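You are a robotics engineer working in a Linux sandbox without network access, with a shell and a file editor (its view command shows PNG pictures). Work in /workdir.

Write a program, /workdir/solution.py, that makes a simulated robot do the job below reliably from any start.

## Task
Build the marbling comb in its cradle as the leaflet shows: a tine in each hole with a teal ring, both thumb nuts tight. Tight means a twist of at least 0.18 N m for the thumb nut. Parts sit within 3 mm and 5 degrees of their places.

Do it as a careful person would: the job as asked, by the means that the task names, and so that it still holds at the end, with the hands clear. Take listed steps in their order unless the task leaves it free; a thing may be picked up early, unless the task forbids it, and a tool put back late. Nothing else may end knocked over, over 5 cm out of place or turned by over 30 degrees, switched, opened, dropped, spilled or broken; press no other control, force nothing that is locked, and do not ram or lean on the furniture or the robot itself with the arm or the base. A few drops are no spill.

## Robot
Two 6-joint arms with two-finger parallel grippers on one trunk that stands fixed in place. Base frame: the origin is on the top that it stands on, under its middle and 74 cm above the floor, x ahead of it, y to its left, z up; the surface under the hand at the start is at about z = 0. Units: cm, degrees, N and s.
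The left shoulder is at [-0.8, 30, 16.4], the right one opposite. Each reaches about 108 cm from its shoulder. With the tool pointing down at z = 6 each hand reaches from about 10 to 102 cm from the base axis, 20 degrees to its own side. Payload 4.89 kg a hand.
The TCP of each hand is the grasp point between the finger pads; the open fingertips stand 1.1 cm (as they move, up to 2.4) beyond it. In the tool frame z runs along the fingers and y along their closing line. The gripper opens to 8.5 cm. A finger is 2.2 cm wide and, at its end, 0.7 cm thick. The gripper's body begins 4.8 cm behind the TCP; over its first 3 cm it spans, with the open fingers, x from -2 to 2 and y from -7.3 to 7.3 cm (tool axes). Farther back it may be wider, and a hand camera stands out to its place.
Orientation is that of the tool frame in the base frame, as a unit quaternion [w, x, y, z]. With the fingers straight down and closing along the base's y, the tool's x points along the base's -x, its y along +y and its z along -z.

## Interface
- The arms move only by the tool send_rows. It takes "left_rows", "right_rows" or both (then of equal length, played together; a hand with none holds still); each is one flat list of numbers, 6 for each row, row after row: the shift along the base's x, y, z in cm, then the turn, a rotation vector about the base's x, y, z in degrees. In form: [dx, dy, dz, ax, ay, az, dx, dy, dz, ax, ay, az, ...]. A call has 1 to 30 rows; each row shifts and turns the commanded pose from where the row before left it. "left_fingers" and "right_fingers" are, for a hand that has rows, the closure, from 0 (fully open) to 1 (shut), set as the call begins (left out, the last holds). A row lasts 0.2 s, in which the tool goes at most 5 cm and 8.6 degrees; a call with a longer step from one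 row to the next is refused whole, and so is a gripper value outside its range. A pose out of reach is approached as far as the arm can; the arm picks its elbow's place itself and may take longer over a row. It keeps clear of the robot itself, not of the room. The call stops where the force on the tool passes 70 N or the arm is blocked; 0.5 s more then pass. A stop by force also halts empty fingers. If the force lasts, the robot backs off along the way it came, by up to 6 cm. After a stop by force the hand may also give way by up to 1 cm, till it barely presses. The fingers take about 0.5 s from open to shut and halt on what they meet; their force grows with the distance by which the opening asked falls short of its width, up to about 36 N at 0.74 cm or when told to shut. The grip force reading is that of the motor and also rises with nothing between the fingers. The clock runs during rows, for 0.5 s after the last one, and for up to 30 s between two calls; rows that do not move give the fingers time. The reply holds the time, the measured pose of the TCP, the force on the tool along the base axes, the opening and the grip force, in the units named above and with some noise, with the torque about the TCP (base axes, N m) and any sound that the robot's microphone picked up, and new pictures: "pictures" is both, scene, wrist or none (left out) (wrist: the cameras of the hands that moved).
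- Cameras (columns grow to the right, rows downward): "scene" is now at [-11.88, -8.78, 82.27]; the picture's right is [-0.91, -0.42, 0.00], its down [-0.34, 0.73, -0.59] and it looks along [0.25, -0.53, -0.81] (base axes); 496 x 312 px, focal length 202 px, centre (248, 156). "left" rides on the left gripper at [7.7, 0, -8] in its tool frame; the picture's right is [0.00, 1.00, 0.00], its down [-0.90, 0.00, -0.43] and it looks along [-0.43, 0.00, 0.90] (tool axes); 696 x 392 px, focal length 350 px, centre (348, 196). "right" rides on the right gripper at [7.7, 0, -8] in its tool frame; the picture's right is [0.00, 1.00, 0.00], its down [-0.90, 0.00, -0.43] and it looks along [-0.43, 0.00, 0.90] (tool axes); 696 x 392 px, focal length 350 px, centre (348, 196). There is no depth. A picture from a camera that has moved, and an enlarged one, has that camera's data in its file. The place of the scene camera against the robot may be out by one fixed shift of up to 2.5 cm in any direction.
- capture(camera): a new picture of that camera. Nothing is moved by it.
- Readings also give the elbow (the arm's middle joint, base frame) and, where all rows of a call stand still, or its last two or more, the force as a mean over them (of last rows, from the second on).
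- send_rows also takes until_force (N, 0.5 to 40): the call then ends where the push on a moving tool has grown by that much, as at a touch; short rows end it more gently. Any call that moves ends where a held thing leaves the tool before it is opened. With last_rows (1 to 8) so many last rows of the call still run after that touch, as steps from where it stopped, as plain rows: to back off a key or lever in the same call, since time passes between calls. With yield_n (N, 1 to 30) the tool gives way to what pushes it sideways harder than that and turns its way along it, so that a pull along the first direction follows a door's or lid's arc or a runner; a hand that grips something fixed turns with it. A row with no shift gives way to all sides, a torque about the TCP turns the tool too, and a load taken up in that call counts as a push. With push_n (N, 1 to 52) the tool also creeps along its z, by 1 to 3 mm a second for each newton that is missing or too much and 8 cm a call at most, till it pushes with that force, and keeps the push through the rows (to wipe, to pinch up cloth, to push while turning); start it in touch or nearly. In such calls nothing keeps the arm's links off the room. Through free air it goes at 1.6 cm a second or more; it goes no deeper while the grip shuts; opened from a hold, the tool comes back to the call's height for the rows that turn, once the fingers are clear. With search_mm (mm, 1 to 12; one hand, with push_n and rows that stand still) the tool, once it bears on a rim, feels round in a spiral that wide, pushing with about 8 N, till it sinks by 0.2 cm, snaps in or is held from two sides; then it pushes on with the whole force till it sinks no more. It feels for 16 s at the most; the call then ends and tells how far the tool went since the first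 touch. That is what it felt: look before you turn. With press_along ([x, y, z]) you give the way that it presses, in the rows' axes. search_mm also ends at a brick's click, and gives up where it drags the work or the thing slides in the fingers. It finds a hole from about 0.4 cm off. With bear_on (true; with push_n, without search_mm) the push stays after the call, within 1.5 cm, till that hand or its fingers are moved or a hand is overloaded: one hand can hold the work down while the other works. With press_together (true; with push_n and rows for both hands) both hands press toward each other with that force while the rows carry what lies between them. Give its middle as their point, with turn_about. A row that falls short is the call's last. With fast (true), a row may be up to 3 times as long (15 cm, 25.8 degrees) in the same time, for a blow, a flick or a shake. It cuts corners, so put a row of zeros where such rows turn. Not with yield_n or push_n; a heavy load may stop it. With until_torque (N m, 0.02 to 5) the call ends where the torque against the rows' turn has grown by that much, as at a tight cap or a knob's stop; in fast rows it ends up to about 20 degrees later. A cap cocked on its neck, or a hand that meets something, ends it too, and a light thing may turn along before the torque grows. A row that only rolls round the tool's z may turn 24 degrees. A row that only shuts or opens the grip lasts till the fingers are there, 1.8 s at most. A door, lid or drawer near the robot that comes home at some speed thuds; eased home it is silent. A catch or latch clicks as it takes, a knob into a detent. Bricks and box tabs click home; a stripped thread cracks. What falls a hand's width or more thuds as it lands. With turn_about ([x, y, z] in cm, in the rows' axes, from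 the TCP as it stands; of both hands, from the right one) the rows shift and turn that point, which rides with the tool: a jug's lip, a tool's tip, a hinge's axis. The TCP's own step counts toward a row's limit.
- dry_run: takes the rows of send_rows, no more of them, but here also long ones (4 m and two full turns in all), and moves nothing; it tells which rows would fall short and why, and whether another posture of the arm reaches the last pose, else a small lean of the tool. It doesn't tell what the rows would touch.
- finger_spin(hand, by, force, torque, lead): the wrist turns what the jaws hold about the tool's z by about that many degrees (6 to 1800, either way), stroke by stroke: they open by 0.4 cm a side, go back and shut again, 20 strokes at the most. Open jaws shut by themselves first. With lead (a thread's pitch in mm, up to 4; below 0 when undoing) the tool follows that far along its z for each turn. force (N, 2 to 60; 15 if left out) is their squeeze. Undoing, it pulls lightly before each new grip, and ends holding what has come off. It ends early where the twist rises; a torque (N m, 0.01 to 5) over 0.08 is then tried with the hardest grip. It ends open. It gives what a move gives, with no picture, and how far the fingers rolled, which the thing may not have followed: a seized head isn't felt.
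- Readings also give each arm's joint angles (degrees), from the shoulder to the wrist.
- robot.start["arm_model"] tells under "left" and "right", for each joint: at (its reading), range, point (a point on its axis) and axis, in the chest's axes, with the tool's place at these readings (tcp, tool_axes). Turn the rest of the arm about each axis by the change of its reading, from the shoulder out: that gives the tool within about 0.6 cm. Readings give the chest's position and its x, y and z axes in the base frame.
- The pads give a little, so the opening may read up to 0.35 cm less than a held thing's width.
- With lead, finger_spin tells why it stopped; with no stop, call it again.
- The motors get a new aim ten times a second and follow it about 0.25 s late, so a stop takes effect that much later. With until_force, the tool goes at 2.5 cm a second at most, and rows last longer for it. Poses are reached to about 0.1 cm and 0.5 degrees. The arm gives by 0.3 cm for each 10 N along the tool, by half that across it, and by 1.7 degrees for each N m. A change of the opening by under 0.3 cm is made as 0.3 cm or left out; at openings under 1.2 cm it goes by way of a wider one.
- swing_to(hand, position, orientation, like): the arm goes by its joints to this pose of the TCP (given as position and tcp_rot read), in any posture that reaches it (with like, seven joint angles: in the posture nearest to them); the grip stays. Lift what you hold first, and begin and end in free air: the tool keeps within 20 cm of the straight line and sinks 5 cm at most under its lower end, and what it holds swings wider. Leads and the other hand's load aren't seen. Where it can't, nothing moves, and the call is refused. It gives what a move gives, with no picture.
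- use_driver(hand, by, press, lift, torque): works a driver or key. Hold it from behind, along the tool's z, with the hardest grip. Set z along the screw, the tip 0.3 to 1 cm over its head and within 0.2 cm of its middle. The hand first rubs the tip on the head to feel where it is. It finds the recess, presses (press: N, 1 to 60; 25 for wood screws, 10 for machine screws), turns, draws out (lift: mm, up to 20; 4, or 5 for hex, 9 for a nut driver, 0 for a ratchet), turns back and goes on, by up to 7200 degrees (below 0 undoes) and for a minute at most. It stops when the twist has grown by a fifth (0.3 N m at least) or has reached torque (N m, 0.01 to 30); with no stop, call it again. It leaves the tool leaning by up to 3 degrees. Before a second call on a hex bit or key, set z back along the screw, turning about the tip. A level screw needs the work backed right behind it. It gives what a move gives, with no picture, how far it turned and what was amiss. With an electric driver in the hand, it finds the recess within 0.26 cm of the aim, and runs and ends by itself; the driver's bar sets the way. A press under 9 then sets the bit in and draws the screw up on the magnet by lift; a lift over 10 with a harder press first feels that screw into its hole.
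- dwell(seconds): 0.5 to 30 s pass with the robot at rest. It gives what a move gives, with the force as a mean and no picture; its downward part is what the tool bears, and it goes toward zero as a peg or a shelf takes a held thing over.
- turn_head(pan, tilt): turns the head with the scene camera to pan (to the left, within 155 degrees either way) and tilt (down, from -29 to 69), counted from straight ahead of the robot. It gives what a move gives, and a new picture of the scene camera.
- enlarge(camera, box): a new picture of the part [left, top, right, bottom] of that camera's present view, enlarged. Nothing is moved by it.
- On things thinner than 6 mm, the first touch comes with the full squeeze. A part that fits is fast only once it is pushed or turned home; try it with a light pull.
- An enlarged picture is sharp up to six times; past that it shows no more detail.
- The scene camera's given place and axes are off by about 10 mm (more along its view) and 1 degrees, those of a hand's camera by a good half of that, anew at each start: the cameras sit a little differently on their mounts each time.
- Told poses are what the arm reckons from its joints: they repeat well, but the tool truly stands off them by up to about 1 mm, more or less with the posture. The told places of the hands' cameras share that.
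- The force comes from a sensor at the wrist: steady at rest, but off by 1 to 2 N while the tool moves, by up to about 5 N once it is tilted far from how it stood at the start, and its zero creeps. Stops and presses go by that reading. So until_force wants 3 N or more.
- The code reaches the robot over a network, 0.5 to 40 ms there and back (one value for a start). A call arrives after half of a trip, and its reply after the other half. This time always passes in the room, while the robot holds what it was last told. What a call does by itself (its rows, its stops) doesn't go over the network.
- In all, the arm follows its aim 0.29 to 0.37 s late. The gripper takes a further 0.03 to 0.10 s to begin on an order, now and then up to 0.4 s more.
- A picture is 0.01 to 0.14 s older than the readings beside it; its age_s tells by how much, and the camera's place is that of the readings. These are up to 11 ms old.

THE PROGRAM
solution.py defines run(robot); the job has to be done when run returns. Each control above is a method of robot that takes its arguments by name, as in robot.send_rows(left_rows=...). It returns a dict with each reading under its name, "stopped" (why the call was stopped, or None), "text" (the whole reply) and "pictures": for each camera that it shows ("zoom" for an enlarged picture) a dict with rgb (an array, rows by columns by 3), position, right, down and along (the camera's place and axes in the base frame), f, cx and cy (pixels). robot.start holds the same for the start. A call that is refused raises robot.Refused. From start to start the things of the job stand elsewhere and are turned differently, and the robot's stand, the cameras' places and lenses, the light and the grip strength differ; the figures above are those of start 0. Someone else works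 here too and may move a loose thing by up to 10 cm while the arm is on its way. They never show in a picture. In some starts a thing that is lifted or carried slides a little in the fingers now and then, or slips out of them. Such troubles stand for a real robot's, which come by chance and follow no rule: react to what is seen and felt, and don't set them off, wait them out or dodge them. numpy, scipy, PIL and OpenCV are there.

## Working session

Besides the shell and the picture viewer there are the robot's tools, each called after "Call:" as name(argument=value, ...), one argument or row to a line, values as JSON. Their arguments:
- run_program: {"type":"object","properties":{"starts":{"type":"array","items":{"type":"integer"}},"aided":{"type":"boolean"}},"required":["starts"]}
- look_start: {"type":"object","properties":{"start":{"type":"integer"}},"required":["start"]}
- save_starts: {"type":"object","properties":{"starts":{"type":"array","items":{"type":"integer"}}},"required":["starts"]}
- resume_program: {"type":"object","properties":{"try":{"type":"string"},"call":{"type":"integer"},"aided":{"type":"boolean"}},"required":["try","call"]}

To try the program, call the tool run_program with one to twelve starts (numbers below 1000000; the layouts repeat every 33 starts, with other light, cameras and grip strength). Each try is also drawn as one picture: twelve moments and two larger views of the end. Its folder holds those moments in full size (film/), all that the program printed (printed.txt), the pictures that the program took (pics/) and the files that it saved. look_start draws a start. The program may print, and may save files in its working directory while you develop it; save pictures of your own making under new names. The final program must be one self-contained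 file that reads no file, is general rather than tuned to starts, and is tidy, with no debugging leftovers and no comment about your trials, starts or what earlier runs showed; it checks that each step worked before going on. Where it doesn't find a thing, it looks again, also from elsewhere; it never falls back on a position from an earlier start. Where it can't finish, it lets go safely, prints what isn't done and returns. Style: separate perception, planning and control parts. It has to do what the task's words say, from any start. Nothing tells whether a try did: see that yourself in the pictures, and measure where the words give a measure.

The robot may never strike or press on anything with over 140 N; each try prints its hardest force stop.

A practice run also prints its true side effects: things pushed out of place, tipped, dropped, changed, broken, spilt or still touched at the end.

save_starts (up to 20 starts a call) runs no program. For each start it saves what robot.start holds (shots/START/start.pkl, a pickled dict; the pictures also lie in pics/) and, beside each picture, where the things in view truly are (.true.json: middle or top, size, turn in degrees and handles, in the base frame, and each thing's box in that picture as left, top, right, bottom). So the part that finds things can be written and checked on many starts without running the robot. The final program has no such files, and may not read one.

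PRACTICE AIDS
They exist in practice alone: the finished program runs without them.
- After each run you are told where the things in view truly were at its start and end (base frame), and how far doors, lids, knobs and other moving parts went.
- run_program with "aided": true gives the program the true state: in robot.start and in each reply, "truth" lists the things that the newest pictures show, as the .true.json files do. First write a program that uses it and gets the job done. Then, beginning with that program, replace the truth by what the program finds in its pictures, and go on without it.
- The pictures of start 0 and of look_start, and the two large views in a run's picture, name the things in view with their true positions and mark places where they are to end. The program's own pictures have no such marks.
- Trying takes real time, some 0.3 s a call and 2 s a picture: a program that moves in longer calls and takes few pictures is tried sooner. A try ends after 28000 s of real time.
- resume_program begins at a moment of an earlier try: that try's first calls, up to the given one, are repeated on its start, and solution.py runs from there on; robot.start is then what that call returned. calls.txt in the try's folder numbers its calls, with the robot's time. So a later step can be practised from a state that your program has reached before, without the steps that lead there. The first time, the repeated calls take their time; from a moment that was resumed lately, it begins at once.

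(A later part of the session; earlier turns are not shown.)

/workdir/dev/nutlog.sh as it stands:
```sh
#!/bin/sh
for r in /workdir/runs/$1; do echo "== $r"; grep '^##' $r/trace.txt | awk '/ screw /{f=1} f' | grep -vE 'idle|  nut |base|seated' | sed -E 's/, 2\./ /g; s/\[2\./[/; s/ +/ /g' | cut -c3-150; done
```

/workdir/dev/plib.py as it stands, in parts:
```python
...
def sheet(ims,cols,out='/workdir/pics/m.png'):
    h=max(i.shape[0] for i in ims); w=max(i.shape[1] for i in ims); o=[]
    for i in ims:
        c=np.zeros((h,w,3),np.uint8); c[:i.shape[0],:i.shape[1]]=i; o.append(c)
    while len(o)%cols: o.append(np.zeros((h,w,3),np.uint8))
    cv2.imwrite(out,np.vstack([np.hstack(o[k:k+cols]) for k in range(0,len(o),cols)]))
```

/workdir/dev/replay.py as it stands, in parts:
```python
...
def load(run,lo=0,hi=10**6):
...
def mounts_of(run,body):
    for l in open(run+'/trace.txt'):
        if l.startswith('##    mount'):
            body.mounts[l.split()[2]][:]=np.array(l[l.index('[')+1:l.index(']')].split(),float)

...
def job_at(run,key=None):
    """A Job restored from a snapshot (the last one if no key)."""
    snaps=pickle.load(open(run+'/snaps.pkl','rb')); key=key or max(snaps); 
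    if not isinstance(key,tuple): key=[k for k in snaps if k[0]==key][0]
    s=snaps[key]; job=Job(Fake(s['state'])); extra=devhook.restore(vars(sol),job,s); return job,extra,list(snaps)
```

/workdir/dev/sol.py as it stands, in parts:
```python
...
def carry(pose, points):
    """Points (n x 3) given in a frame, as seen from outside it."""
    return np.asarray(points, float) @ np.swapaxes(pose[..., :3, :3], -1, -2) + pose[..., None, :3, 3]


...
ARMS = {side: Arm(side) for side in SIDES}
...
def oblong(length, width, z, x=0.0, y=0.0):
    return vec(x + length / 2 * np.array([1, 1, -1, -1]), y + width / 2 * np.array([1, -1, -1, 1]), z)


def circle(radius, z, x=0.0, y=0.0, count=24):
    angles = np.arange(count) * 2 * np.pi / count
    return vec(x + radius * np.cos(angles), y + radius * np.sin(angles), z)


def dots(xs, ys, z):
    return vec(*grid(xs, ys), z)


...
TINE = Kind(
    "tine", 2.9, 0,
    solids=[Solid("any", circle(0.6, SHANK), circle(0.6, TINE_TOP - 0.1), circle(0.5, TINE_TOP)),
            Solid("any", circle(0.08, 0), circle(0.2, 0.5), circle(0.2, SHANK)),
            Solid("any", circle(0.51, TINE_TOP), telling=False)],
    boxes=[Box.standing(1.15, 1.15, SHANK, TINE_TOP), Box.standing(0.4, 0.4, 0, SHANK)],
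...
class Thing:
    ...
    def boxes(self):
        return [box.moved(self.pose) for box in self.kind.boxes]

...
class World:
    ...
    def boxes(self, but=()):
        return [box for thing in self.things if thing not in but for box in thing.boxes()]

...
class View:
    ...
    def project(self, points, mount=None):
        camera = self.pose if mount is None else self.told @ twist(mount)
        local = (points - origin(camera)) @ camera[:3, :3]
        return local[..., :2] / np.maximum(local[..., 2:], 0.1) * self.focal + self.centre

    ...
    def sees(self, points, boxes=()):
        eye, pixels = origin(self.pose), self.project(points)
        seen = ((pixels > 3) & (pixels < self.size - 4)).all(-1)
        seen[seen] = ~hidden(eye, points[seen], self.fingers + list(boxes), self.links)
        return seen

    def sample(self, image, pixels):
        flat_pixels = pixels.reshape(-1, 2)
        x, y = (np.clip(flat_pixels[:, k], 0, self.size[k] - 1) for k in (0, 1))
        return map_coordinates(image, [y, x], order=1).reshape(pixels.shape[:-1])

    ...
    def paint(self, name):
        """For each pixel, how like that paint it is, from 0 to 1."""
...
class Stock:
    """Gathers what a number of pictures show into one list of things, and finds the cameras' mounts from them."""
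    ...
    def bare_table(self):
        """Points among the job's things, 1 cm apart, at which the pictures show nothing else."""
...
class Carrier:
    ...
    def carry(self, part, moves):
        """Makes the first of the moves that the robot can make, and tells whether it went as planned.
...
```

View /workdir/runs/066_start515/film.png

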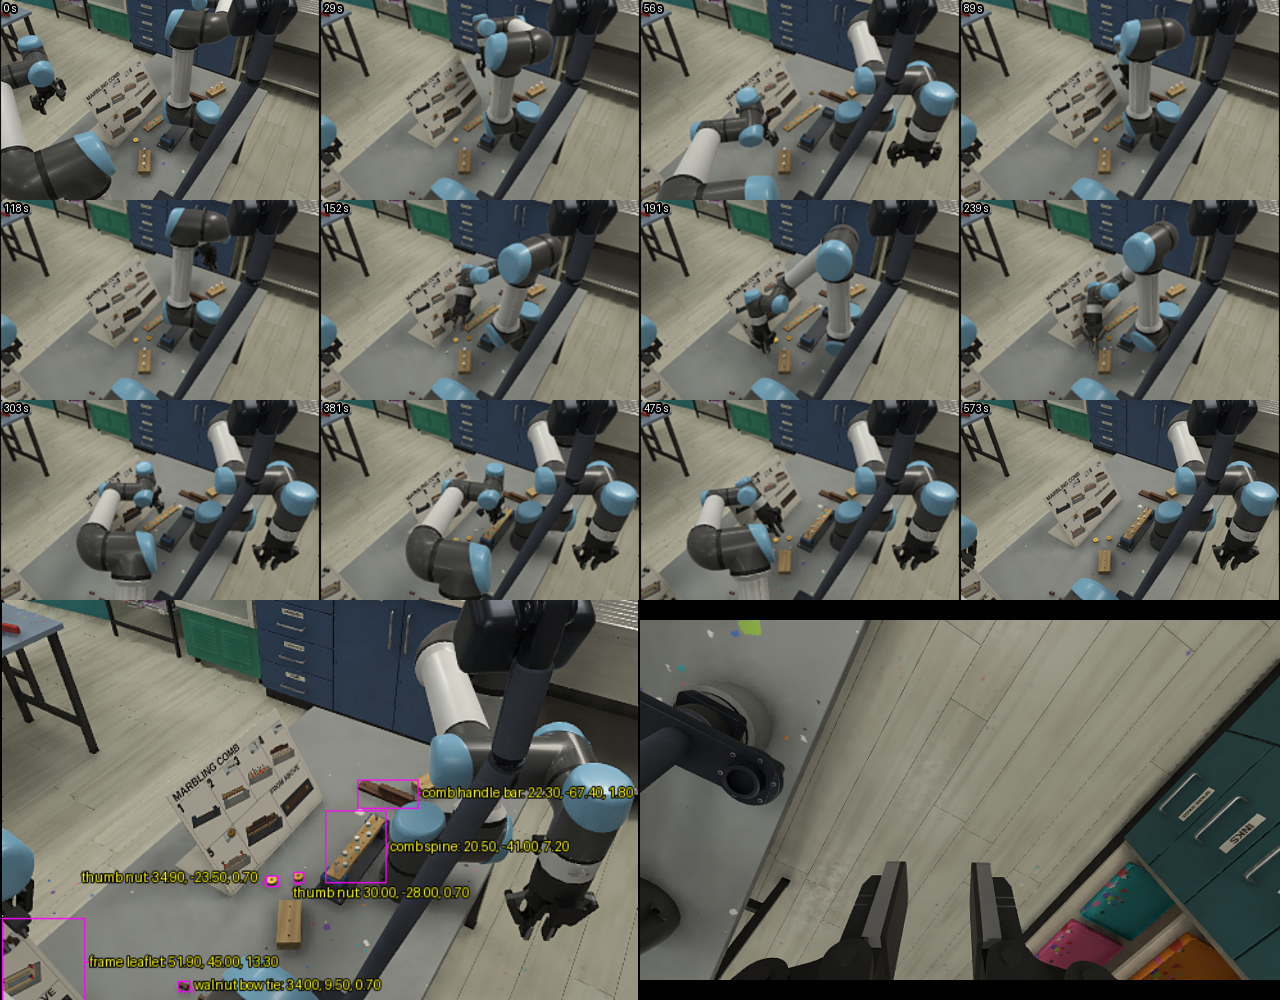

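```bash
cd /workdir/dev; sed -n 1,60p parts/45_stock.py; sed -n 225,342p parts/30_parts.py; ls ../runs/056_start420/
```

```text
def spot(view, kind, freedom=ON_TABLE):
    """Fits of the things of that kind that a picture shows standing on the table."""
    error = np.clip(kind.size / 5, 0.6, 1.2 + kind.size / 30)
    fits = [fit([view], kind, guess, error, freedom) for guess, _ in Painting(view, kind, ()).proposals()]
    return sorted([f for f in fits if f.worth > 0], key=lambda f: -f.worth)


def same_place(kind, one, other, distance):
    turned = (yaw_of(one) - yaw_of(other) + kind.period / 2) % kind.period - kind.period / 2 if kind.period else 0
    axis = [(0, 0, 0), kind.middle(np.eye(4))]
    return norm(carry(one, axis) - carry(other, axis)).max() < distance and abs(turned) < 4 * distance


def in_conflict(kind, pose, view, things):
    """Whether what a picture shows at that pose lies in one of the things, or is drawn on the leaflet."""
    middle = kind.middle(pose)
    return any(box.distance(middle) < 0.3 or (thing.kind is LEAFLET and box.blocks(origin(view.pose), middle))
               for thing in things for box in thing.boxes())


class Stock:
    """Gathers what a number of pictures show into one list of things, and finds the cameras' mounts from them."""

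    def __init__(self):
        self.views, self.sightings, self.evidence = [], {kind: [] for kind in WANTED}, {}

    def add(self, view):
        self.views.append(view)
        for kind, sightings in self.sightings.items():
            sightings += spot(view, kind, UNCALIBRATED)

    def is_new(self, sighting):
        """Whether it shows none of the things so far; close to its like, that takes a picture that shows both."""
        kind, view = sighting.kind, sighting.traces[0].view
        return not in_conflict(kind, sighting.pose, view, self.evidence) and all(
            any(f is not sighting and f.traces[0].view is view for f in fits) for thing, fits in self.evidence.items()
            if thing.kind is kind and same_place(kind, thing.pose, sighting.pose, 6))

    def things(self):
        """For each kind as many things as are wanted, the best attested ones."""
        self.evidence = {}
        for kind, count in WANTED.items():
            for _ in range(count):
                free = [f for f in self.sightings[kind] if self.is_new(f)]
                groups = [[f] + [g for g in free if g is not f and same_place(kind, f.pose, g.pose, 2.8)]
                          for f in sorted(free, key=lambda f: -f.worth)]
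                best = max(groups, key=lambda group: sum(f.worth for f in group), default=[])
                if sum(f.worth for f in best) > LEAST_WORTH:
                    pose = best[0].pose
                    self.evidence[Thing(kind, flat(*origin(pose)[:2], yaw_of(pose) * (kind.period > 0)))] = best
        return list(self.evidence)

    def hints(self):
        """Points of things that are still wanted and that some picture hints at."""
        lacking = [kind for kind, count in WANTED.items() if sum(t.kind is kind for t in self.evidence) < count]
        hints = [(f.worth, carry(f.pose, kind.marks[0].points)) for kind in lacking for f in self.sightings[kind]
                 if self.is_new(f)]
        return [points for _, points in sorted(hints, key=lambda hint: -hint[0])]

    def bare_table(self):


BOARD = shift(y=-9.9) @ turn(x=60)
LEAFLET = Kind(
    "leaflet", 21.0, 360,
    solids=[Solid("paper", on_board((-21, 0.7), (21, 0.7), (21, 30.7), (-21, 30.7)), telling=False),
            Solid("dark", on_board((5.8, 5.1), (19.6, 5.1), (19.6, 8.9), (5.8, 8.9))),
            Solid("dark", on_board((-9.4, 7), (2.8, 4), (4.3, 6.3), (3, 8.9), (-0.1, 10.2), (-4.8, 11.1), (-8, 10.6))),
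            Solid("dark", on_board((-19.6, 20.6), (-11.5, 18.7), (-10.6, 20.3), (-11.4, 21.4), (-19, 22.8)),
                  telling=False)],
    boxes=[Box.standing(42, 30.7, -4, 0, y=15.35).moved(BOARD), Box.standing(42, 10.6, 0, 15, y=4.4)],
    marks=[Marks("ink", on_board((10, 7), (15, 7), (6.8, 7), (18.6, 7), (12.5, 5.9), (12.5, 8.1), (-7.5, 7.4),
                                 (-4, 6.7), (1.5, 5.4), (-2.5, 9.5), (-18.3, 21.2), (-15, 20.4), (-12, 20)), 1.0),
           Marks("ink", on_board((8, 3), (13, 3), (18, 3), (8, 11), (13, 11), (18, 11), (-7, 4), (-2, 3), (2, 12),
                                 (-5, 13), (-11, 8), (-17, 17), (-12, 16.5), (-14, 24), (3, 16), (12, 16)), -1.0)],
    chance=0.6)


@dataclass(eq=False)
class Thing:
    """Something on the table; it moves along with the thing that it sits in."""

    kind: Kind
    local: np.ndarray
    base: "Thing" = None

    @property
    def pose(self):
        return self.local if self.base is None else self.base.pose @ self.local

    def put(self, pose):
        self.local = pose if self.base is None else inverse(self.base.pose) @ pose

    def boxes(self):
        return [box.moved(self.pose) for box in self.kind.boxes]

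    def middle(self):
        return self.kind.middle(self.pose)


@dataclass
class Seat:
    """A place for a part: in a base or, without one, on the table."""

    base: Thing
    local: np.ndarray
    depth: float = 0.0  # how far the part sinks into it
    falls: tuple = (0.0,)  # the last of that way, which it may go by itself where the fingers have no room
    cost: float = 0.0  # of lying so close to other things

    @property
    def pose(self):
        return self.local if self.base is None else self.base.pose @ self.local


def holder_seats(holder):
    return [Seat(holder, shift(x, y, HOLDER_FLOOR), HOLDER_TOP - HOLDER_FLOOR, (0.15, 0.45))
            for x, y in HOLDER_HOLES]


def spine_seat(cradle):
    return Seat(cradle, shift(z=SEAT_HEIGHT), GUIDE_HEIGHT)


def tine_seats(spine, holes):
    return [Seat(spine, shift(x, y, SPINE_TOP - SHANK), SHANK, (0.45, 0.95, 1.35)) for x, y in holes]


def bar_seat(spine):
    return Seat(spine, shift(z=BAR_SEAT), STUD_TOP - BAR_SEAT)


def nut_seats(spine):
    return [Seat(spine, shift(x, 0, STUD_TOP - NUT_CATCH), NUT_CATCH) for x in STUDS]


class World:
    """What is known to stand on the table."""

    def __init__(self):
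        self.things = []
        self.lost = {}  # things that are not where they were, and near which point they were last
        self.bare = np.zeros((0, 3))  # points, 1 cm apart, at which nothing unknown stands

    def all(self, kind):
        return [thing for thing in self.things if thing.kind is kind]

    def boxes(self, but=()):
        return [box for thing in self.things if thing not in but for box in thing.boxes()]

    def lose(self, thing, near):
        self.things = [other for other in self.things if other is not thing]
        self.lost[thing] = near

    def place(self, thing, base, local):
        thing.base, thing.local = base, local
        self.lost.pop(thing, None)
        if thing not in self.things:
            self.things.append(thing)

    @contextmanager
    def supposing(self, without=(), added=()):
        things = self.things
        self.things = [thing for thing in things if thing not in without] + list(added)
        try:
            yield
        finally:
            self.things = things

    def supposing_built(self, parts):
        """The world with these parts in the place of those of their kinds."""
        return self.supposing([thing for part in parts for thing in self.all(part.kind)], parts)

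    def occupant(self, seat):
        return next((thing for thing in self.things if thing.base is seat.base
                     and norm(origin(thing.local) - origin(seat.local)) < 1.0), None)


calls.txt
film.png
printed.txt
snaps.pkl
solution.py
states.pkl
trace.txt
```

```bash
cd /workdir/dev; cat > t68.py <<'EOF'
from replay import *
from scipy.spatial import ConvexHull
def stock_of(run):
    job,extra,keys=job_at(run); k=keys[0]; job,extra,keys=job_at(run,k)
    body,views,_=load(run,0,k[0]); mounts_of(run,body)
    st=Stock(); st.views=views; st.evidence={t:[] for t in job.world.things if t.kind is not TINE}
    return job,st
def plot(job,sets):
    im=np.full((5*90,5*150,3),255,np.uint8)
    px=lambda p:(int((45-p[1])*5),int((75-p[0])*5))
    for cells,col in sets:
        for c in cells: cv2.rectangle(im,px(c+.5),px(c-.4),col,-1)
    for t in job.world.things:
        for b in t.boxes():
            P=np.array([px(p) for p in carry(b.pose,oblong(*2*b.half[:2],0))]); cv2.polylines(im,[P],True,(0,0,200),1)
    for a in ARMS.values(): cv2.circle(im,px(a.foot),35,(0,0,0),1)
    return im
if __name__=='__main__':
    ims=[]
    for r in sys.argv[1:]:
        job,st=stock_of('/workdir/runs/'+r)
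        cells=dots(np.arange(-10,70),np.arange(-105,45),0); bare=np.zeros(len(cells),bool); seen=bare.copy()
        for view in st.views:
            table = view.paint("grey") * (np.abs(view.light) < 0.35); s=view.sees(cells); seen|=s
            bare |= s & (view.sample(table, view.project(cells)) > 0.5)
        ims.append(plot(job,[(cells[seen],(60,60,60)),(cells[bare],(200,200,200)),(st.bare_table(),(255,200,120)),(job.world.bare,(120,220,120))]))
    sheet(ims,2)
EOF
python3 t68.py 066_start515 066_start516 065_start504 066_start518
```

```text
(no output)
```

View /workdir/pics/m.png

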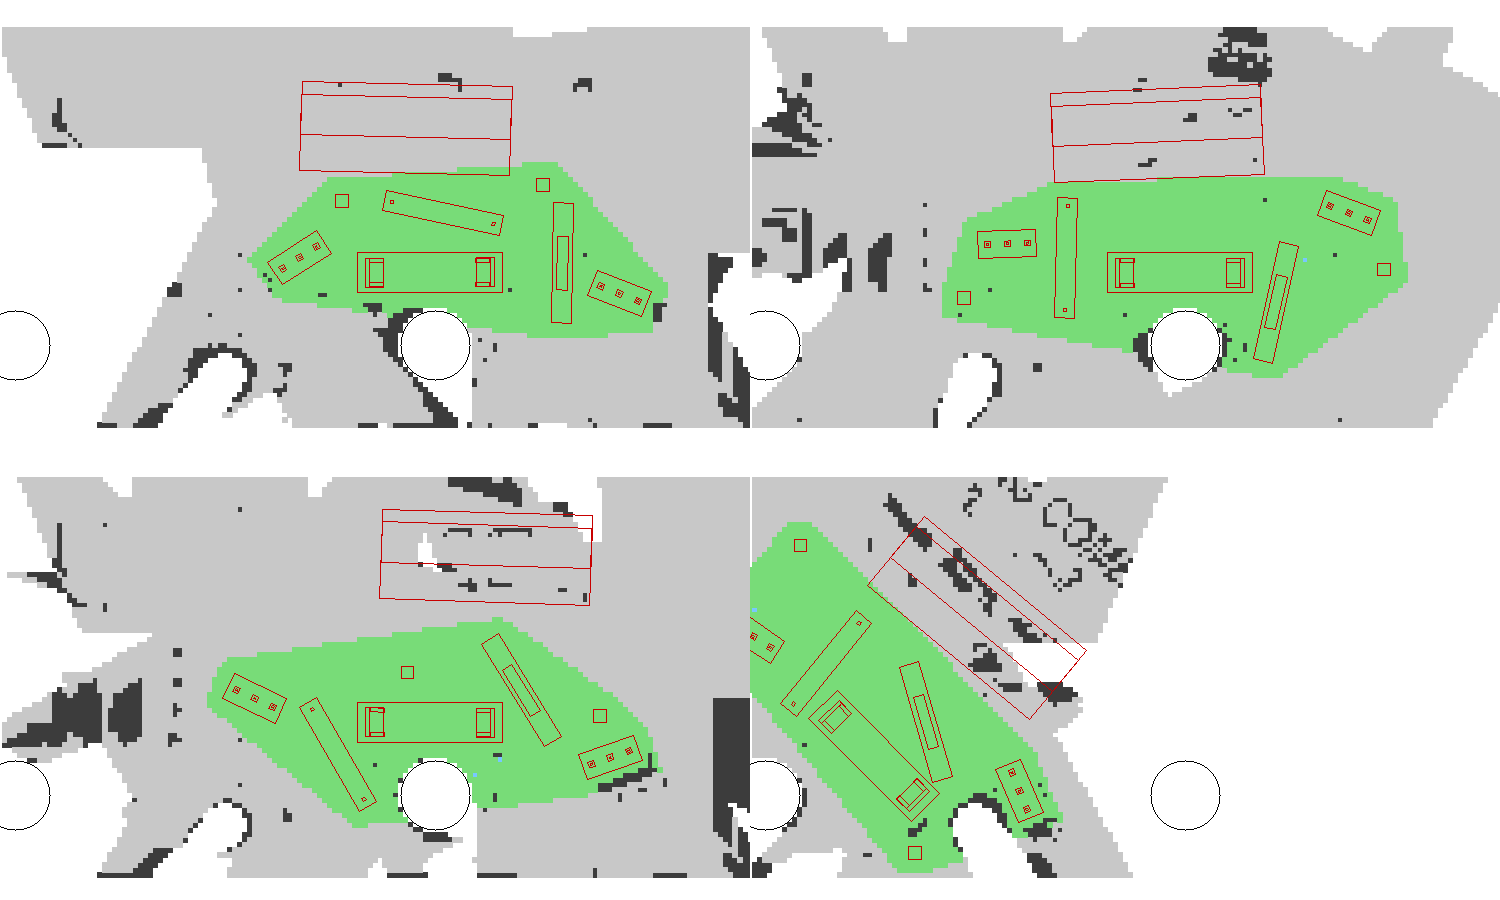

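```bash
cd /workdir/dev; grep -B16 -A14 'fingers missed' ../runs/066_start508/trace.txt | cut -c1-170; echo; grep '^##' ../runs/066_start509/trace.txt | grep -B62 -A22 'does not go' | cut -c1-150
```

```text
34 81.8 send_rows r n1 d[0.0 0.0 0.0 0.0 0.0 0.0] {'right_fingers': 0.55} p[-24.6 -15.68 36.59] F[0.4 0.2 0.5] T[-0.03 0.05 0.01] o3.84 g0.1 
35 81.8 dry_run
36 81.8 dry_run
37 89.3 send_rows r n30 d[56.74 -18.09 -11.96 -28.51 1.67 -212.3]  p[32.07 -33.76 24.7] F[-0.1 0.9 -0.7] T[-0.13 0.04 0.06] o3.84 g0.0 
38 94.4 send_rows r n22 d[-21.13 -26.45 -15.19 -18.77 35.86 -149.76]  p[11.0 -60.16 9.5] F[0.2 -0.4 -1.5] T[0.17 0.02 0.02] o3.84 g0.1 
## 94 carry thumb nut right 0 7.9 [  9.2 -53.3   0. ] [ 30. -18.   0.]
39 94.4 capture
##    refit thumb nut 0.85 0.81 [ 0.1  -0.04 -0.   -0.   -0.   -0.  ]
40 96.1 send_rows r n5 d[-0.58 2.48 -3.03 0.12 -0.03 -0.08]  p[10.43 -57.66 6.51] F[0.0 0.2 -1.8] T[0.12 -0.01 0.02] o3.84 g0.0 
41 96.1 capture
##    refit thumb nut 0.92 0.81 [-0.01  0.02  0.   -0.   -0.   -0.  ]
42 99.0 send_rows r n6 d[-0.89 3.24 -3.75 0.03 0.04 -0.05] {'until_force': 7} p[9.5 -54.48 2.69] F[-0.6 -0.2 -1.3] T[0.1 -0.07 -0.04] o3.84 g0.0 
43 99.8 send_rows r n1 d[0.04 0.06 0.07 0.03 0.04 -0.05]  p[9.59 -54.39 2.79] F[-0.9 -0.3 -1.6] T[0.17 -0.1 -0.07] o3.84 g0.1 
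44 100.7 send_rows r n1 d[-0.05 -0.03 -0.03 0.03 0.04 -0.05]  p[9.59 -54.4 2.79] F[-0.7 -0.4 -1.8] T[0.2 -0.07 -0.06] o3.84 g0.1 
45 101.6 send_rows r n1 d[-0.05 -0.02 -0.03 0.12 -0.03 -0.08]  p[9.41 -54.41 2.77] F[-0.5 -0.1 -1.6] T[0.15 -0.04 -0.02] o3.84 g0.1 
46 102.9 send_rows r n1 d[0.0 0.0 0.0 0.0 0.0 0.0] {'right_fingers': 1.0} p[9.42 -54.41 2.76] F[-0.4 -0.7 -1.3] T[0.17 -0.06 -0.04] o0.0 g18.0 
## Trying again, as the fingers missed the thumb nut.
47 103.9 send_rows r n1 d[0.0 0.0 0.0 0.0 0.0 0.0] {'right_fingers': 0.55} p[9.42 -54.41 2.76] F[-0.4 -0.5 -1.2] T[0.15 -0.06 -0.03] o3.79 g0.0 
48 106.4 send_rows r n9 d[1.56 -5.84 6.67 0.0 0.0 0.0]  p[10.96 -60.29 9.38] F[-0.8 0.5 -1.7] T[0.09 -0.06 -0.06] o3.79 g0.0 
49 106.4 dry_run
50 109.0 send_rows r n8 d[-1.71 -12.44 10.06 -31.44 -4.0 -14.44]  p[9.3 -72.72 19.41] F[0.0 -0.4 -0.7] T[0.07 0.01 0.0] o3.79 g0.0 
51 109.0 capture
52 109.0 dry_run
53 114.6 send_rows r n18 d[7.64 3.42 2.01 -13.28 -21.24 118.12]  p[16.86 -69.28 21.4] F[0.0 -0.5 -0.5] T[0.07 -0.02 0.01] o3.79 g0.1 
54 114.6 capture
##    lead [  0.1 -53.7   0.7] 0.82
55 114.6 dry_run
56 119.6 send_rows r n15 d[-15.02 12.52 -9.67 24.72 0.55 87.9]  p[1.84 -56.78 11.78] F[0.0 0.5 -1.3] T[-0.01 0.01 0.02] o3.79 g0.1 
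57 119.6 capture
58 119.6 enlarge
59 119.6 dry_run

##    tine? 0.54 1.0 0.37
##    base 1.0 0.87 [ 0.07  0.09 -0.02 -0.02 -0.06  0.08]
##    tine? 0.86 1.0 0.43
##    base 1.0 0.87 [ 0.07  0.09 -0.02 -0.02 -0.06  0.08]
##    tine? 0.87 1.0 0.41
## 522 carry handle bar left 0 4.4 [ 33.  -54.5   0. ] [ 20.4 -46.    7.2]
##    refit handle bar 1.0 0.79 [ 0.1   0.14 -0.    0.   -0.   -0.03]
##    refit handle bar 1.0 0.71 [-0.    0.05 -0.   -0.    0.    0.01]
##    held 1.0 0.28 [-0.08  0.03  0.18  0.02  0.03  0.13]
##    held 0.89 0.28 [-0.01  0.   -0.    0.18 -0.04 -0.12]
##    base 1.0 0.27 [ 0.11  0.07 -0.06 -0.04 -0.1   0.06]
##    held 0.96 0.28 [ 0.    0.   -0.    0.1   0.04 -0.09]
##    lowered 0.0 0.0 -0.05 [-0.5 -0.2  2.4]
##    base 0.0 0.0 [ 0.06  0.07 -0.05 -0.08  0.02 -0.  ]
##    seated 0.96 0.79 [ 0.1   0.1  -0.11 -0.46 -0.35  0.12] [ 0.13  0.1  -0.04  0.08  0.1  -0.19]
## 552 carry thumb nut left 0 0.6 [ 34.3 -13.    0. ] [ 20.5 -35.6   9. ]
##    refit thumb nut 0.87 0.81 [0.01 0.1  0.   0.   0.   0.  ]
##    refit thumb nut 0.96 0.84 [-0.02 -0.01  0.   -0.    0.   -0.  ]
##    held 0.96 0.78 [ 0.   -0.02 -0.   -0.1  -1.19  0.01]
##    held 1.0 0.73 [-0.03  0.01 -0.   -0.29 -0.68 -0.  ]
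##    base 0.6 0.03 [ 0.05  0.06 -0.04 -0.03 -0.08 -0.04]
##    held 0.97 0.73 [-0.03  0.02 -0.   -0.01 -0.34  0.  ]
##    base 0.85 0.09 [ 0.07  0.1   0.06 -0.03 -0.22  0.34]
##    held 0.98 0.73 [ 0.04 -0.03  0.    0.06  0.14  0.  ]
##    base 0.75 0.09 [-0.03  0.08  0.02 -0.   -0.08  0.09]
##    lowered 0.0 0.0 0.53 [ 0.1 -0.5  1.1]
##    held 0.99 0.64 [-0.   -0.01 -0.   -0.01 -1.51  0.02]
##    base 1.0 0.04 [-0.06 -0.12  0.02 -0.01  0.08  0.1 ]
##    lowered 0.16 0.0 0.52 [ 0.1 -0.3  1.2]
##    held 1.0 0.64 [ 0.02 -0.   -0.    0.11 -0.3   0.01]
##    base 0.74 0.09 [ 0.06 -0.03  0.03  0.02  0.12  0.17]
##    lowered -0.16 0.0 0.52 [ 0.2 -0.9  1.3]
##    held 0.96 0.64 [-0.01  0.01 -0.   -0.06 -0.3  -0.  ]
##    base 0.79 0.09 [ 0.01  0.02 -0.03 -0.03 -0.14 -0.02]
##    lowered 0.0 0.16 0.55 [ 0.3 -0.6  0.8]
##    held 1.0 0.64 [ 0.01 -0.01  0.   -0.01  0.05 -0.  ]
##    base 0.74 0.09 [ 0.01  0.08  0.06 -0.03 -0.22  0.28]
##    lowered 0.0 -0.16 0.49 [ 0.1 -0.5  1.6]
##    held 0.98 0.64 [-0.01  0.01 -0.   -0.13 -0.2  -0.01]
##    base 0.76 0.09 [-0.03 -0.    0.   -0.03 -0.19  0.04]
##    lowered 0.32 0.0 0.45 [ 0.  -0.7  1.1]
##    held 0.99 0.64 [ 0.    0.   -0.    0.11  0.21  0.01]
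##    base 0.76 0.08 [ 0.02 -0.05  0.03 -0.01 -0.   -0.04]
##    lowered -0.32 0.0 0.45 [ 0.3 -1.   1.3]
##    held 1.0 0.64 [-0.   -0.01 -0.   -0.11 -0.26 -0.01]
##    base 0.81 0.09 [-0.03  0.01 -0.01 -0.03 -0.13  0.06]
##    lowered 0.16 0.16 0.37 [-0.5 -0.5  0.7]
##    held 0.99 0.67 [-0.01  0.02 -0.    0.02  0.13 -0.  ]
##    base 0.68 0.09 [0.04 0.   0.03 0.01 0.03 0.09]
##    lowered -0.16 -0.16 0.44 [ 0.  -0.5  1.2]
##    held 0.99 0.64 [-0.   -0.01 -0.    0.02 -0.04  0.  ]
##    base 0.63 0.09 [-0.01  0.06  0.05 -0.04 -0.28  0.24]
##    lowered 0.16 -0.16 0.37 [-0.1 -1.1  1.2]
##    held 0.99 0.64 [-0.    0.   -0.    0.15  0.06  0.01]
##    base 0.76 0.08 [-0.01 -0.08 -0.03 -0.02  0.04 -0.05]
##    lowered -0.16 0.16 0.43 [ 0.2 -1.   1. ]
##    held 1.0 0.65 [-0.   -0.01 -0.   -0.2  -0.22 -0.01]
##    base 0.89 0.08 [-0.01  0.06 -0.02 -0.04 -0.14  0.23]
##    lowered 0.48 0.0 0.38 [ 0.1 -1.1  1. ]
##    held 1.0 0.64 [ 0.   -0.   -0.    0.26  0.22  0.02]
##    base 0.65 0.08 [ 0.01 -0.03  0.   -0.01  0.    0.01]
##    lowered -0.48 0.0 0.44 [ 0.3 -1.   1.3]
## Trying again, as the thumb nut does not go into its place.
##    held 1.0 0.63 [ 0.02 -0.01  0.    0.18  0.21  0.01]
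##    held 0.89 0.64 [ 0.01  0.   -0.   -0.24 -0.01 -0.02]
##    held 0.9 0.64 [ 0.01  0.   -0.   -0.    0.11 -0.  ]
##    lowered 0.0 0.0 0.07 [ 0.1 -0.9  0.7]
##    lead [ 10.  -28.2   0.7] 0.87
##    laid 0.92 4 0.95 0 False 0.95 0.81
##    located [  9.94 -27.94   0.7 ] 0.0
## 732 carry thumb nut left 0 0.7 [  9.9 -27.9   0. ] [ 20.5 -35.6   9. ]
##    refit thumb nut 1.0 0.79 [ 0.05 -0.01  0.   -0.    0.   -0.  ]
##    refit thumb nut 1.0 0.81 [-0.03  0.05  0.   -0.   -0.   -0.  ]
##    held 0.99 0.65 [-0.06 -0.01  0.01 -0.06 -0.74  0.01]
##    held 0.97 0.66 [-0.    0.    0.    0.02 -0.16 -0.  ]
##    base 1.0 0.04 [ 0.02  0.08 -0.06 -0.01 -0.06 -0.03]
##    held 0.98 0.66 [-0.03 -0.    0.01 -0.05 -0.31  0.01]
##    base 1.0 0.03 [ 0.02 -0.01  0.02  0.   -0.03 -0.03]
##    lowered 0.0 0.0 0.03 [-0.6  0.5  5.3]
##    base 1.0 0.03 [ 0.1   0.01 -0.    0.   -0.02 -0.02]
##    seated 0.92 0.83 [-0.02  0.01 -0.02 -0.14 -0.06  0.  ] [-0.02  0.02 -0.02]
## 761 carry thumb nut left 0 3.1 [ 32.1 -36.    0. ] [ 20.4 -56.4   9. ]
##    refit thumb nut 1.0 0.75 [ 0.09  0.1  -0.    0.   -0.    0.  ]
##    refit thumb nut 1.0 0.78 [ 0.01  0.03 -0.    0.   -0.   -0.  ]
##    held 0.87 0.75 [ 0.05  0.04 -0.02 -0.05  1.26  0.05]
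```

```bash
cd /workdir/dev; grep '^##' ../runs/066_start519/trace.txt | grep -B52 -A18 'does not go' | grep -v base | cut -c1-150; sh nutlog.sh 066_start513 | tail -75 | cut -c1-120
```

```text
##    held 0.85 0.9 [ 0.01 -0.01 -0.01 -0.08 -0.01  0.02]
##    lowered 0.0 0.0 0.02 [-0.4  0.2  0.7]
##    tine? 1.0 1.0 0.38
## 428 carry tine right 0 3.6 [  9.7 -29.3   0.1] [ 19.6 -45.5   1.4]
##    tine shown [1. 1. 0. 0. 1.]
##    refit tine 1.0 1.0 [ 0.32 -0.02 -0.    0.   -0.    3.23]
##    tine shown [1. 1. 0. 0. 1.]
##    refit tine 1.0 1.0 [ 0.09  0.03 -0.    0.    0.    1.07]
##    held 0.93 0.88 [ 0.11  0.09 -0.06  0.05  0.92 -0.04]
##    held 0.99 0.88 [ 0.07 -0.06 -0.03  0.38  0.16 -0.26]
##    held 0.99 0.88 [-0.04  0.01  0.02 -0.13 -0.17  0.09]
##    lowered 0.0 0.0 3.52 [-1.1 -1.2 -1.4]
##    held 0.99 0.87 [ 0.01  0.01 -0.01  0.04  0.08 -0.03]
##    lowered 0.16 0.0 3.48 [-1.  -0.9 -1. ]
##    held 0.98 0.88 [-0.03 -0.06  0.01  0.15 -0.02 -0.1 ]
##    lowered -0.16 0.0 3.47 [-1.2 -1.  -1.4]
##    held 0.99 0.88 [ 0.05  0.04 -0.02 -0.03  0.19  0.02]
##    lowered 0.0 0.16 3.5 [-1.  -0.8 -1.5]
##    held 0.98 0.88 [-0.01 -0.02  0.01  0.08 -0.01 -0.06]
##    lowered 0.0 -0.16 3.47 [-0.9 -0.7 -1.5]
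##    held 0.97 0.88 [ 0.   -0.01 -0.    0.07  0.   -0.05]
##    lowered 0.32 0.0 3.5 [-1.1 -0.9 -1.4]
##    held 0.98 0.87 [-0.08  0.    0.04  0.07 -0.14 -0.05]
##    lowered -0.32 0.0 3.5 [-1.2 -1.2 -1.2]
##    held 0.95 0.88 [ 0.02 -0.   -0.01 -0.01  0.12  0.01]
##    lowered 0.16 0.16 3.45 [-0.7 -0.8 -1.4]
##    held 1.0 0.88 [ 0.08 -0.01 -0.04  0.    0.34  0.  ]
##    lowered -0.16 -0.16 3.5 [-1.1 -1.3 -1.1]
##    held 0.95 0.87 [ 0.02  0.01 -0.01  0.02 -0.03 -0.01]
##    lowered 0.16 -0.16 3.52 [-1.5 -0.9 -1.3]
##    held 0.98 0.87 [-0.03 -0.    0.02 -0.01 -0.05  0.  ]
##    lowered -0.16 0.16 3.47 [-1.4 -1.  -1.7]
##    held 0.97 0.87 [-0.03  0.01  0.02  0.02  0.05 -0.01]
##    lowered 0.48 0.0 3.5 [-1.3 -0.6 -1.4]
##    held 0.98 0.89 [ 0.07 -0.02 -0.04  0.02  0.33 -0.01]
##    lowered -0.48 0.0 3.5 [-1.  -0.9 -1.6]
## Trying again, as the tine does not go into its place.
##    held 1.0 0.88 [-0.09  0.01  0.05  0.07 -0.22 -0.05]
##    held 0.96 0.88 [ 0.09  0.03 -0.05 -0.12  0.41  0.09]
##    held 0.93 0.87 [-0.02 -0.02  0.01  0.01 -0.08 -0.01]
##    lowered 0.0 0.0 0.03 [-0.1  0.2 -2.5]
##    lead [ 30.  -45.9   0.7] 1.0
##    tine shown [0.99 0.99 0.   0.   0.8 ]
##    tine shown [1.   0.98 0.   0.   0.75]
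##    laid 0.99 83 0.98 84 False 0.98 1.0
##    located [ 29.98 -45.95   0.74] 83.5
## 609 carry tine left 0 3.5 [ 30.2 -51.2   0.1] [ 19.6 -45.5   1.4]
##    tine shown [1.   0.89 0.   0.   1.  ]
##    refit tine 0.89 1.0 [-0.32  0.08 -0.    0.    0.   -2.47]
##    tine shown [1.   0.99 0.   0.   1.  ]
##    refit tine 0.99 1.0 [ 0.11 -0.01 -0.   -0.    0.    0.99]
##    held 0.96 0.89 [ 0.08 -0.05 -0.04  1.03  1.11 -0.7 ]
##    held 0.96 0.89 [-0.06 -0.03  0.03 -0.11 -0.15  0.08]
##    held 0.96 0.88 [ 0.02  0.01 -0.01 -0.07  0.11  0.05]
== /workdir/runs/066_start513
 646 screw left 180.0 2.0
 858 screw left 45.0 7.9
 steps [0. 0.07 0.04 0.02 0.05 0.1 ] [4 4 4 4 4 4 4]
 steps [0.03 0.04 0.04 0.07 0.05 0.07] [4 4 4 4 4 4 4]
 steps [0.06 0.05 0.03 0. 0.09 0.09] [4 4 4 4 4 4 4]
 steps [0.05 0.07 0.06 0.08 0.05 0.1 ] [4 4 4 4 4 4 4]
 steps [-0. 0.08 0.14 0.1 0.09 0.06] [4 4 4 4 4 4 4]
 wound [0.1 0.1 0.22 0.15] [4 4 4 4 4]
 1304 screw left 180.0 2.0
 steps [0.07 0.16 0.21 0.19 0.26 0.34] [4 4 4 4 4 45 45]
 steps [0.26 0.26 0.26 0.16 0.09 0.01] [45 45 52 57 59 59 52]
 steps [-0.03 0.3 0.25 0.17 0.11 0.04] [52 45 45 52 57 59 57]
 holds [ 0. -0.12 -0.11 -0.01 0.02 0.11 0.12 -0.07 -0.32] [57 59 59 59 57 52 47 4 4]
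 steps [-0.1 0.22 0.24 0.24 0.09 0.1 ] [52 45 45 47 57 59 59]
 steps [-0.03 -0.12 0.26 0.26 0.23 0.2 ] [59 52 45 45 47 57 59]
 1409 screw left 45.0 7.9
 steps [ 0.17 0.26 0.17 0.01 -0.09 0.22] [47 57 59 59 57 47 4]
 steps [0.3 0.26 0.26 0.12 0.1 0.06] [4 45 52 57 59 59 57]
 holds not [ 0. -0.09 -0.12 0.02 -0.22 -0.03 -0.1 -0.01 0.04 0.11 -0.02] [52 57 57 59 59 59 59 57 52 47 4]
 steps [0.22 0.22 0.12 0.16 0.08 0.01] [4 45 47 57 59 59 57]
 steps [-0.16 0.23 0.22 0.18 0.13 0.23] [57 45 45 47 52 57 59]
 A step failed, as a nut does not hold.
 1500 screw left 45.0 7.9
 1571 screw left 180.0 2.0
 1598 screw left 45.0 7.9
 steps [0.01 0.02 0.01 0.03 0.1 0.04] [4 4 4 4 4 4 4]
 steps [0.08 0.09 0.11 0.06 0.08 0.12] [4 4 4 4 4 4 4]
 wound [0.16 0.18] [4 4 4]
 1706 screw left 180.0 2.0
 steps [0.05 0.03 0.06 0.06 0.12 0.1 ] [59 59 59 59 59 59 59]
 steps [ 0.06 -0.01 0.1 0.13 0.12 0.15] [59 57 52 4 4 4 4]
 steps [0.15 0.16 0.21 0.28 0.24 0.29] [4 4 4 4 4 4 45]
 steps [0.27 0.21 0.24 0.2 0.17 0.09] [45 45 45 52 57 59 57]
 steps [-0.03 0.19 0.33 0.26 0.2 0.12] [57 52 4 47 52 57 59]
 holds [ 0. -0.09 -0.06 -0.06 0.03 0.11 -0.2 -0.19] [59 59 57 57 52 45 4 4]
 steps [-0.03 0.08 0.26 0.22 0.23 0.17] [57 52 4 45 52 57 59]
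 steps [ 0.04 -0.08 0.2 0.26 0.15 0.18] [59 57 47 4 47 57 59]
 1835 screw left 45.0 7.9
 steps [-0.16 0.13 0.28 0.17 0.13 0.08] [57 47 4 47 57 59 57]
 steps [-0.08 0.06 0.26 0.21 0.07 0.12] [57 52 4 47 57 59 59]
 holds [ 0. -0.11 -0.08 -0.09 0.02 0.11 0.04 -0.17 -0.34] [59 59 59 57 57 47 45 4 45]
 steps [-0.14 0.25 0.19 0.24 0.16 -0.01] [57 47 4 52 57 59 57]
 steps [-0.08 0.13 0.22 0.16 0.15 0.03] [57 47 4 47 57 59 59]
 steps [-0.05 -0.09 0.24 0.18 0.13 0.02] [57 52 45 45 52 59 59]
 steps [-0.11 -0.2 0.27 0.24 0.21 0.04] [59 57 45 45 52 57 59]
 The comb is built and both nuts are tight.
 END 1956.5 cpu 83
```

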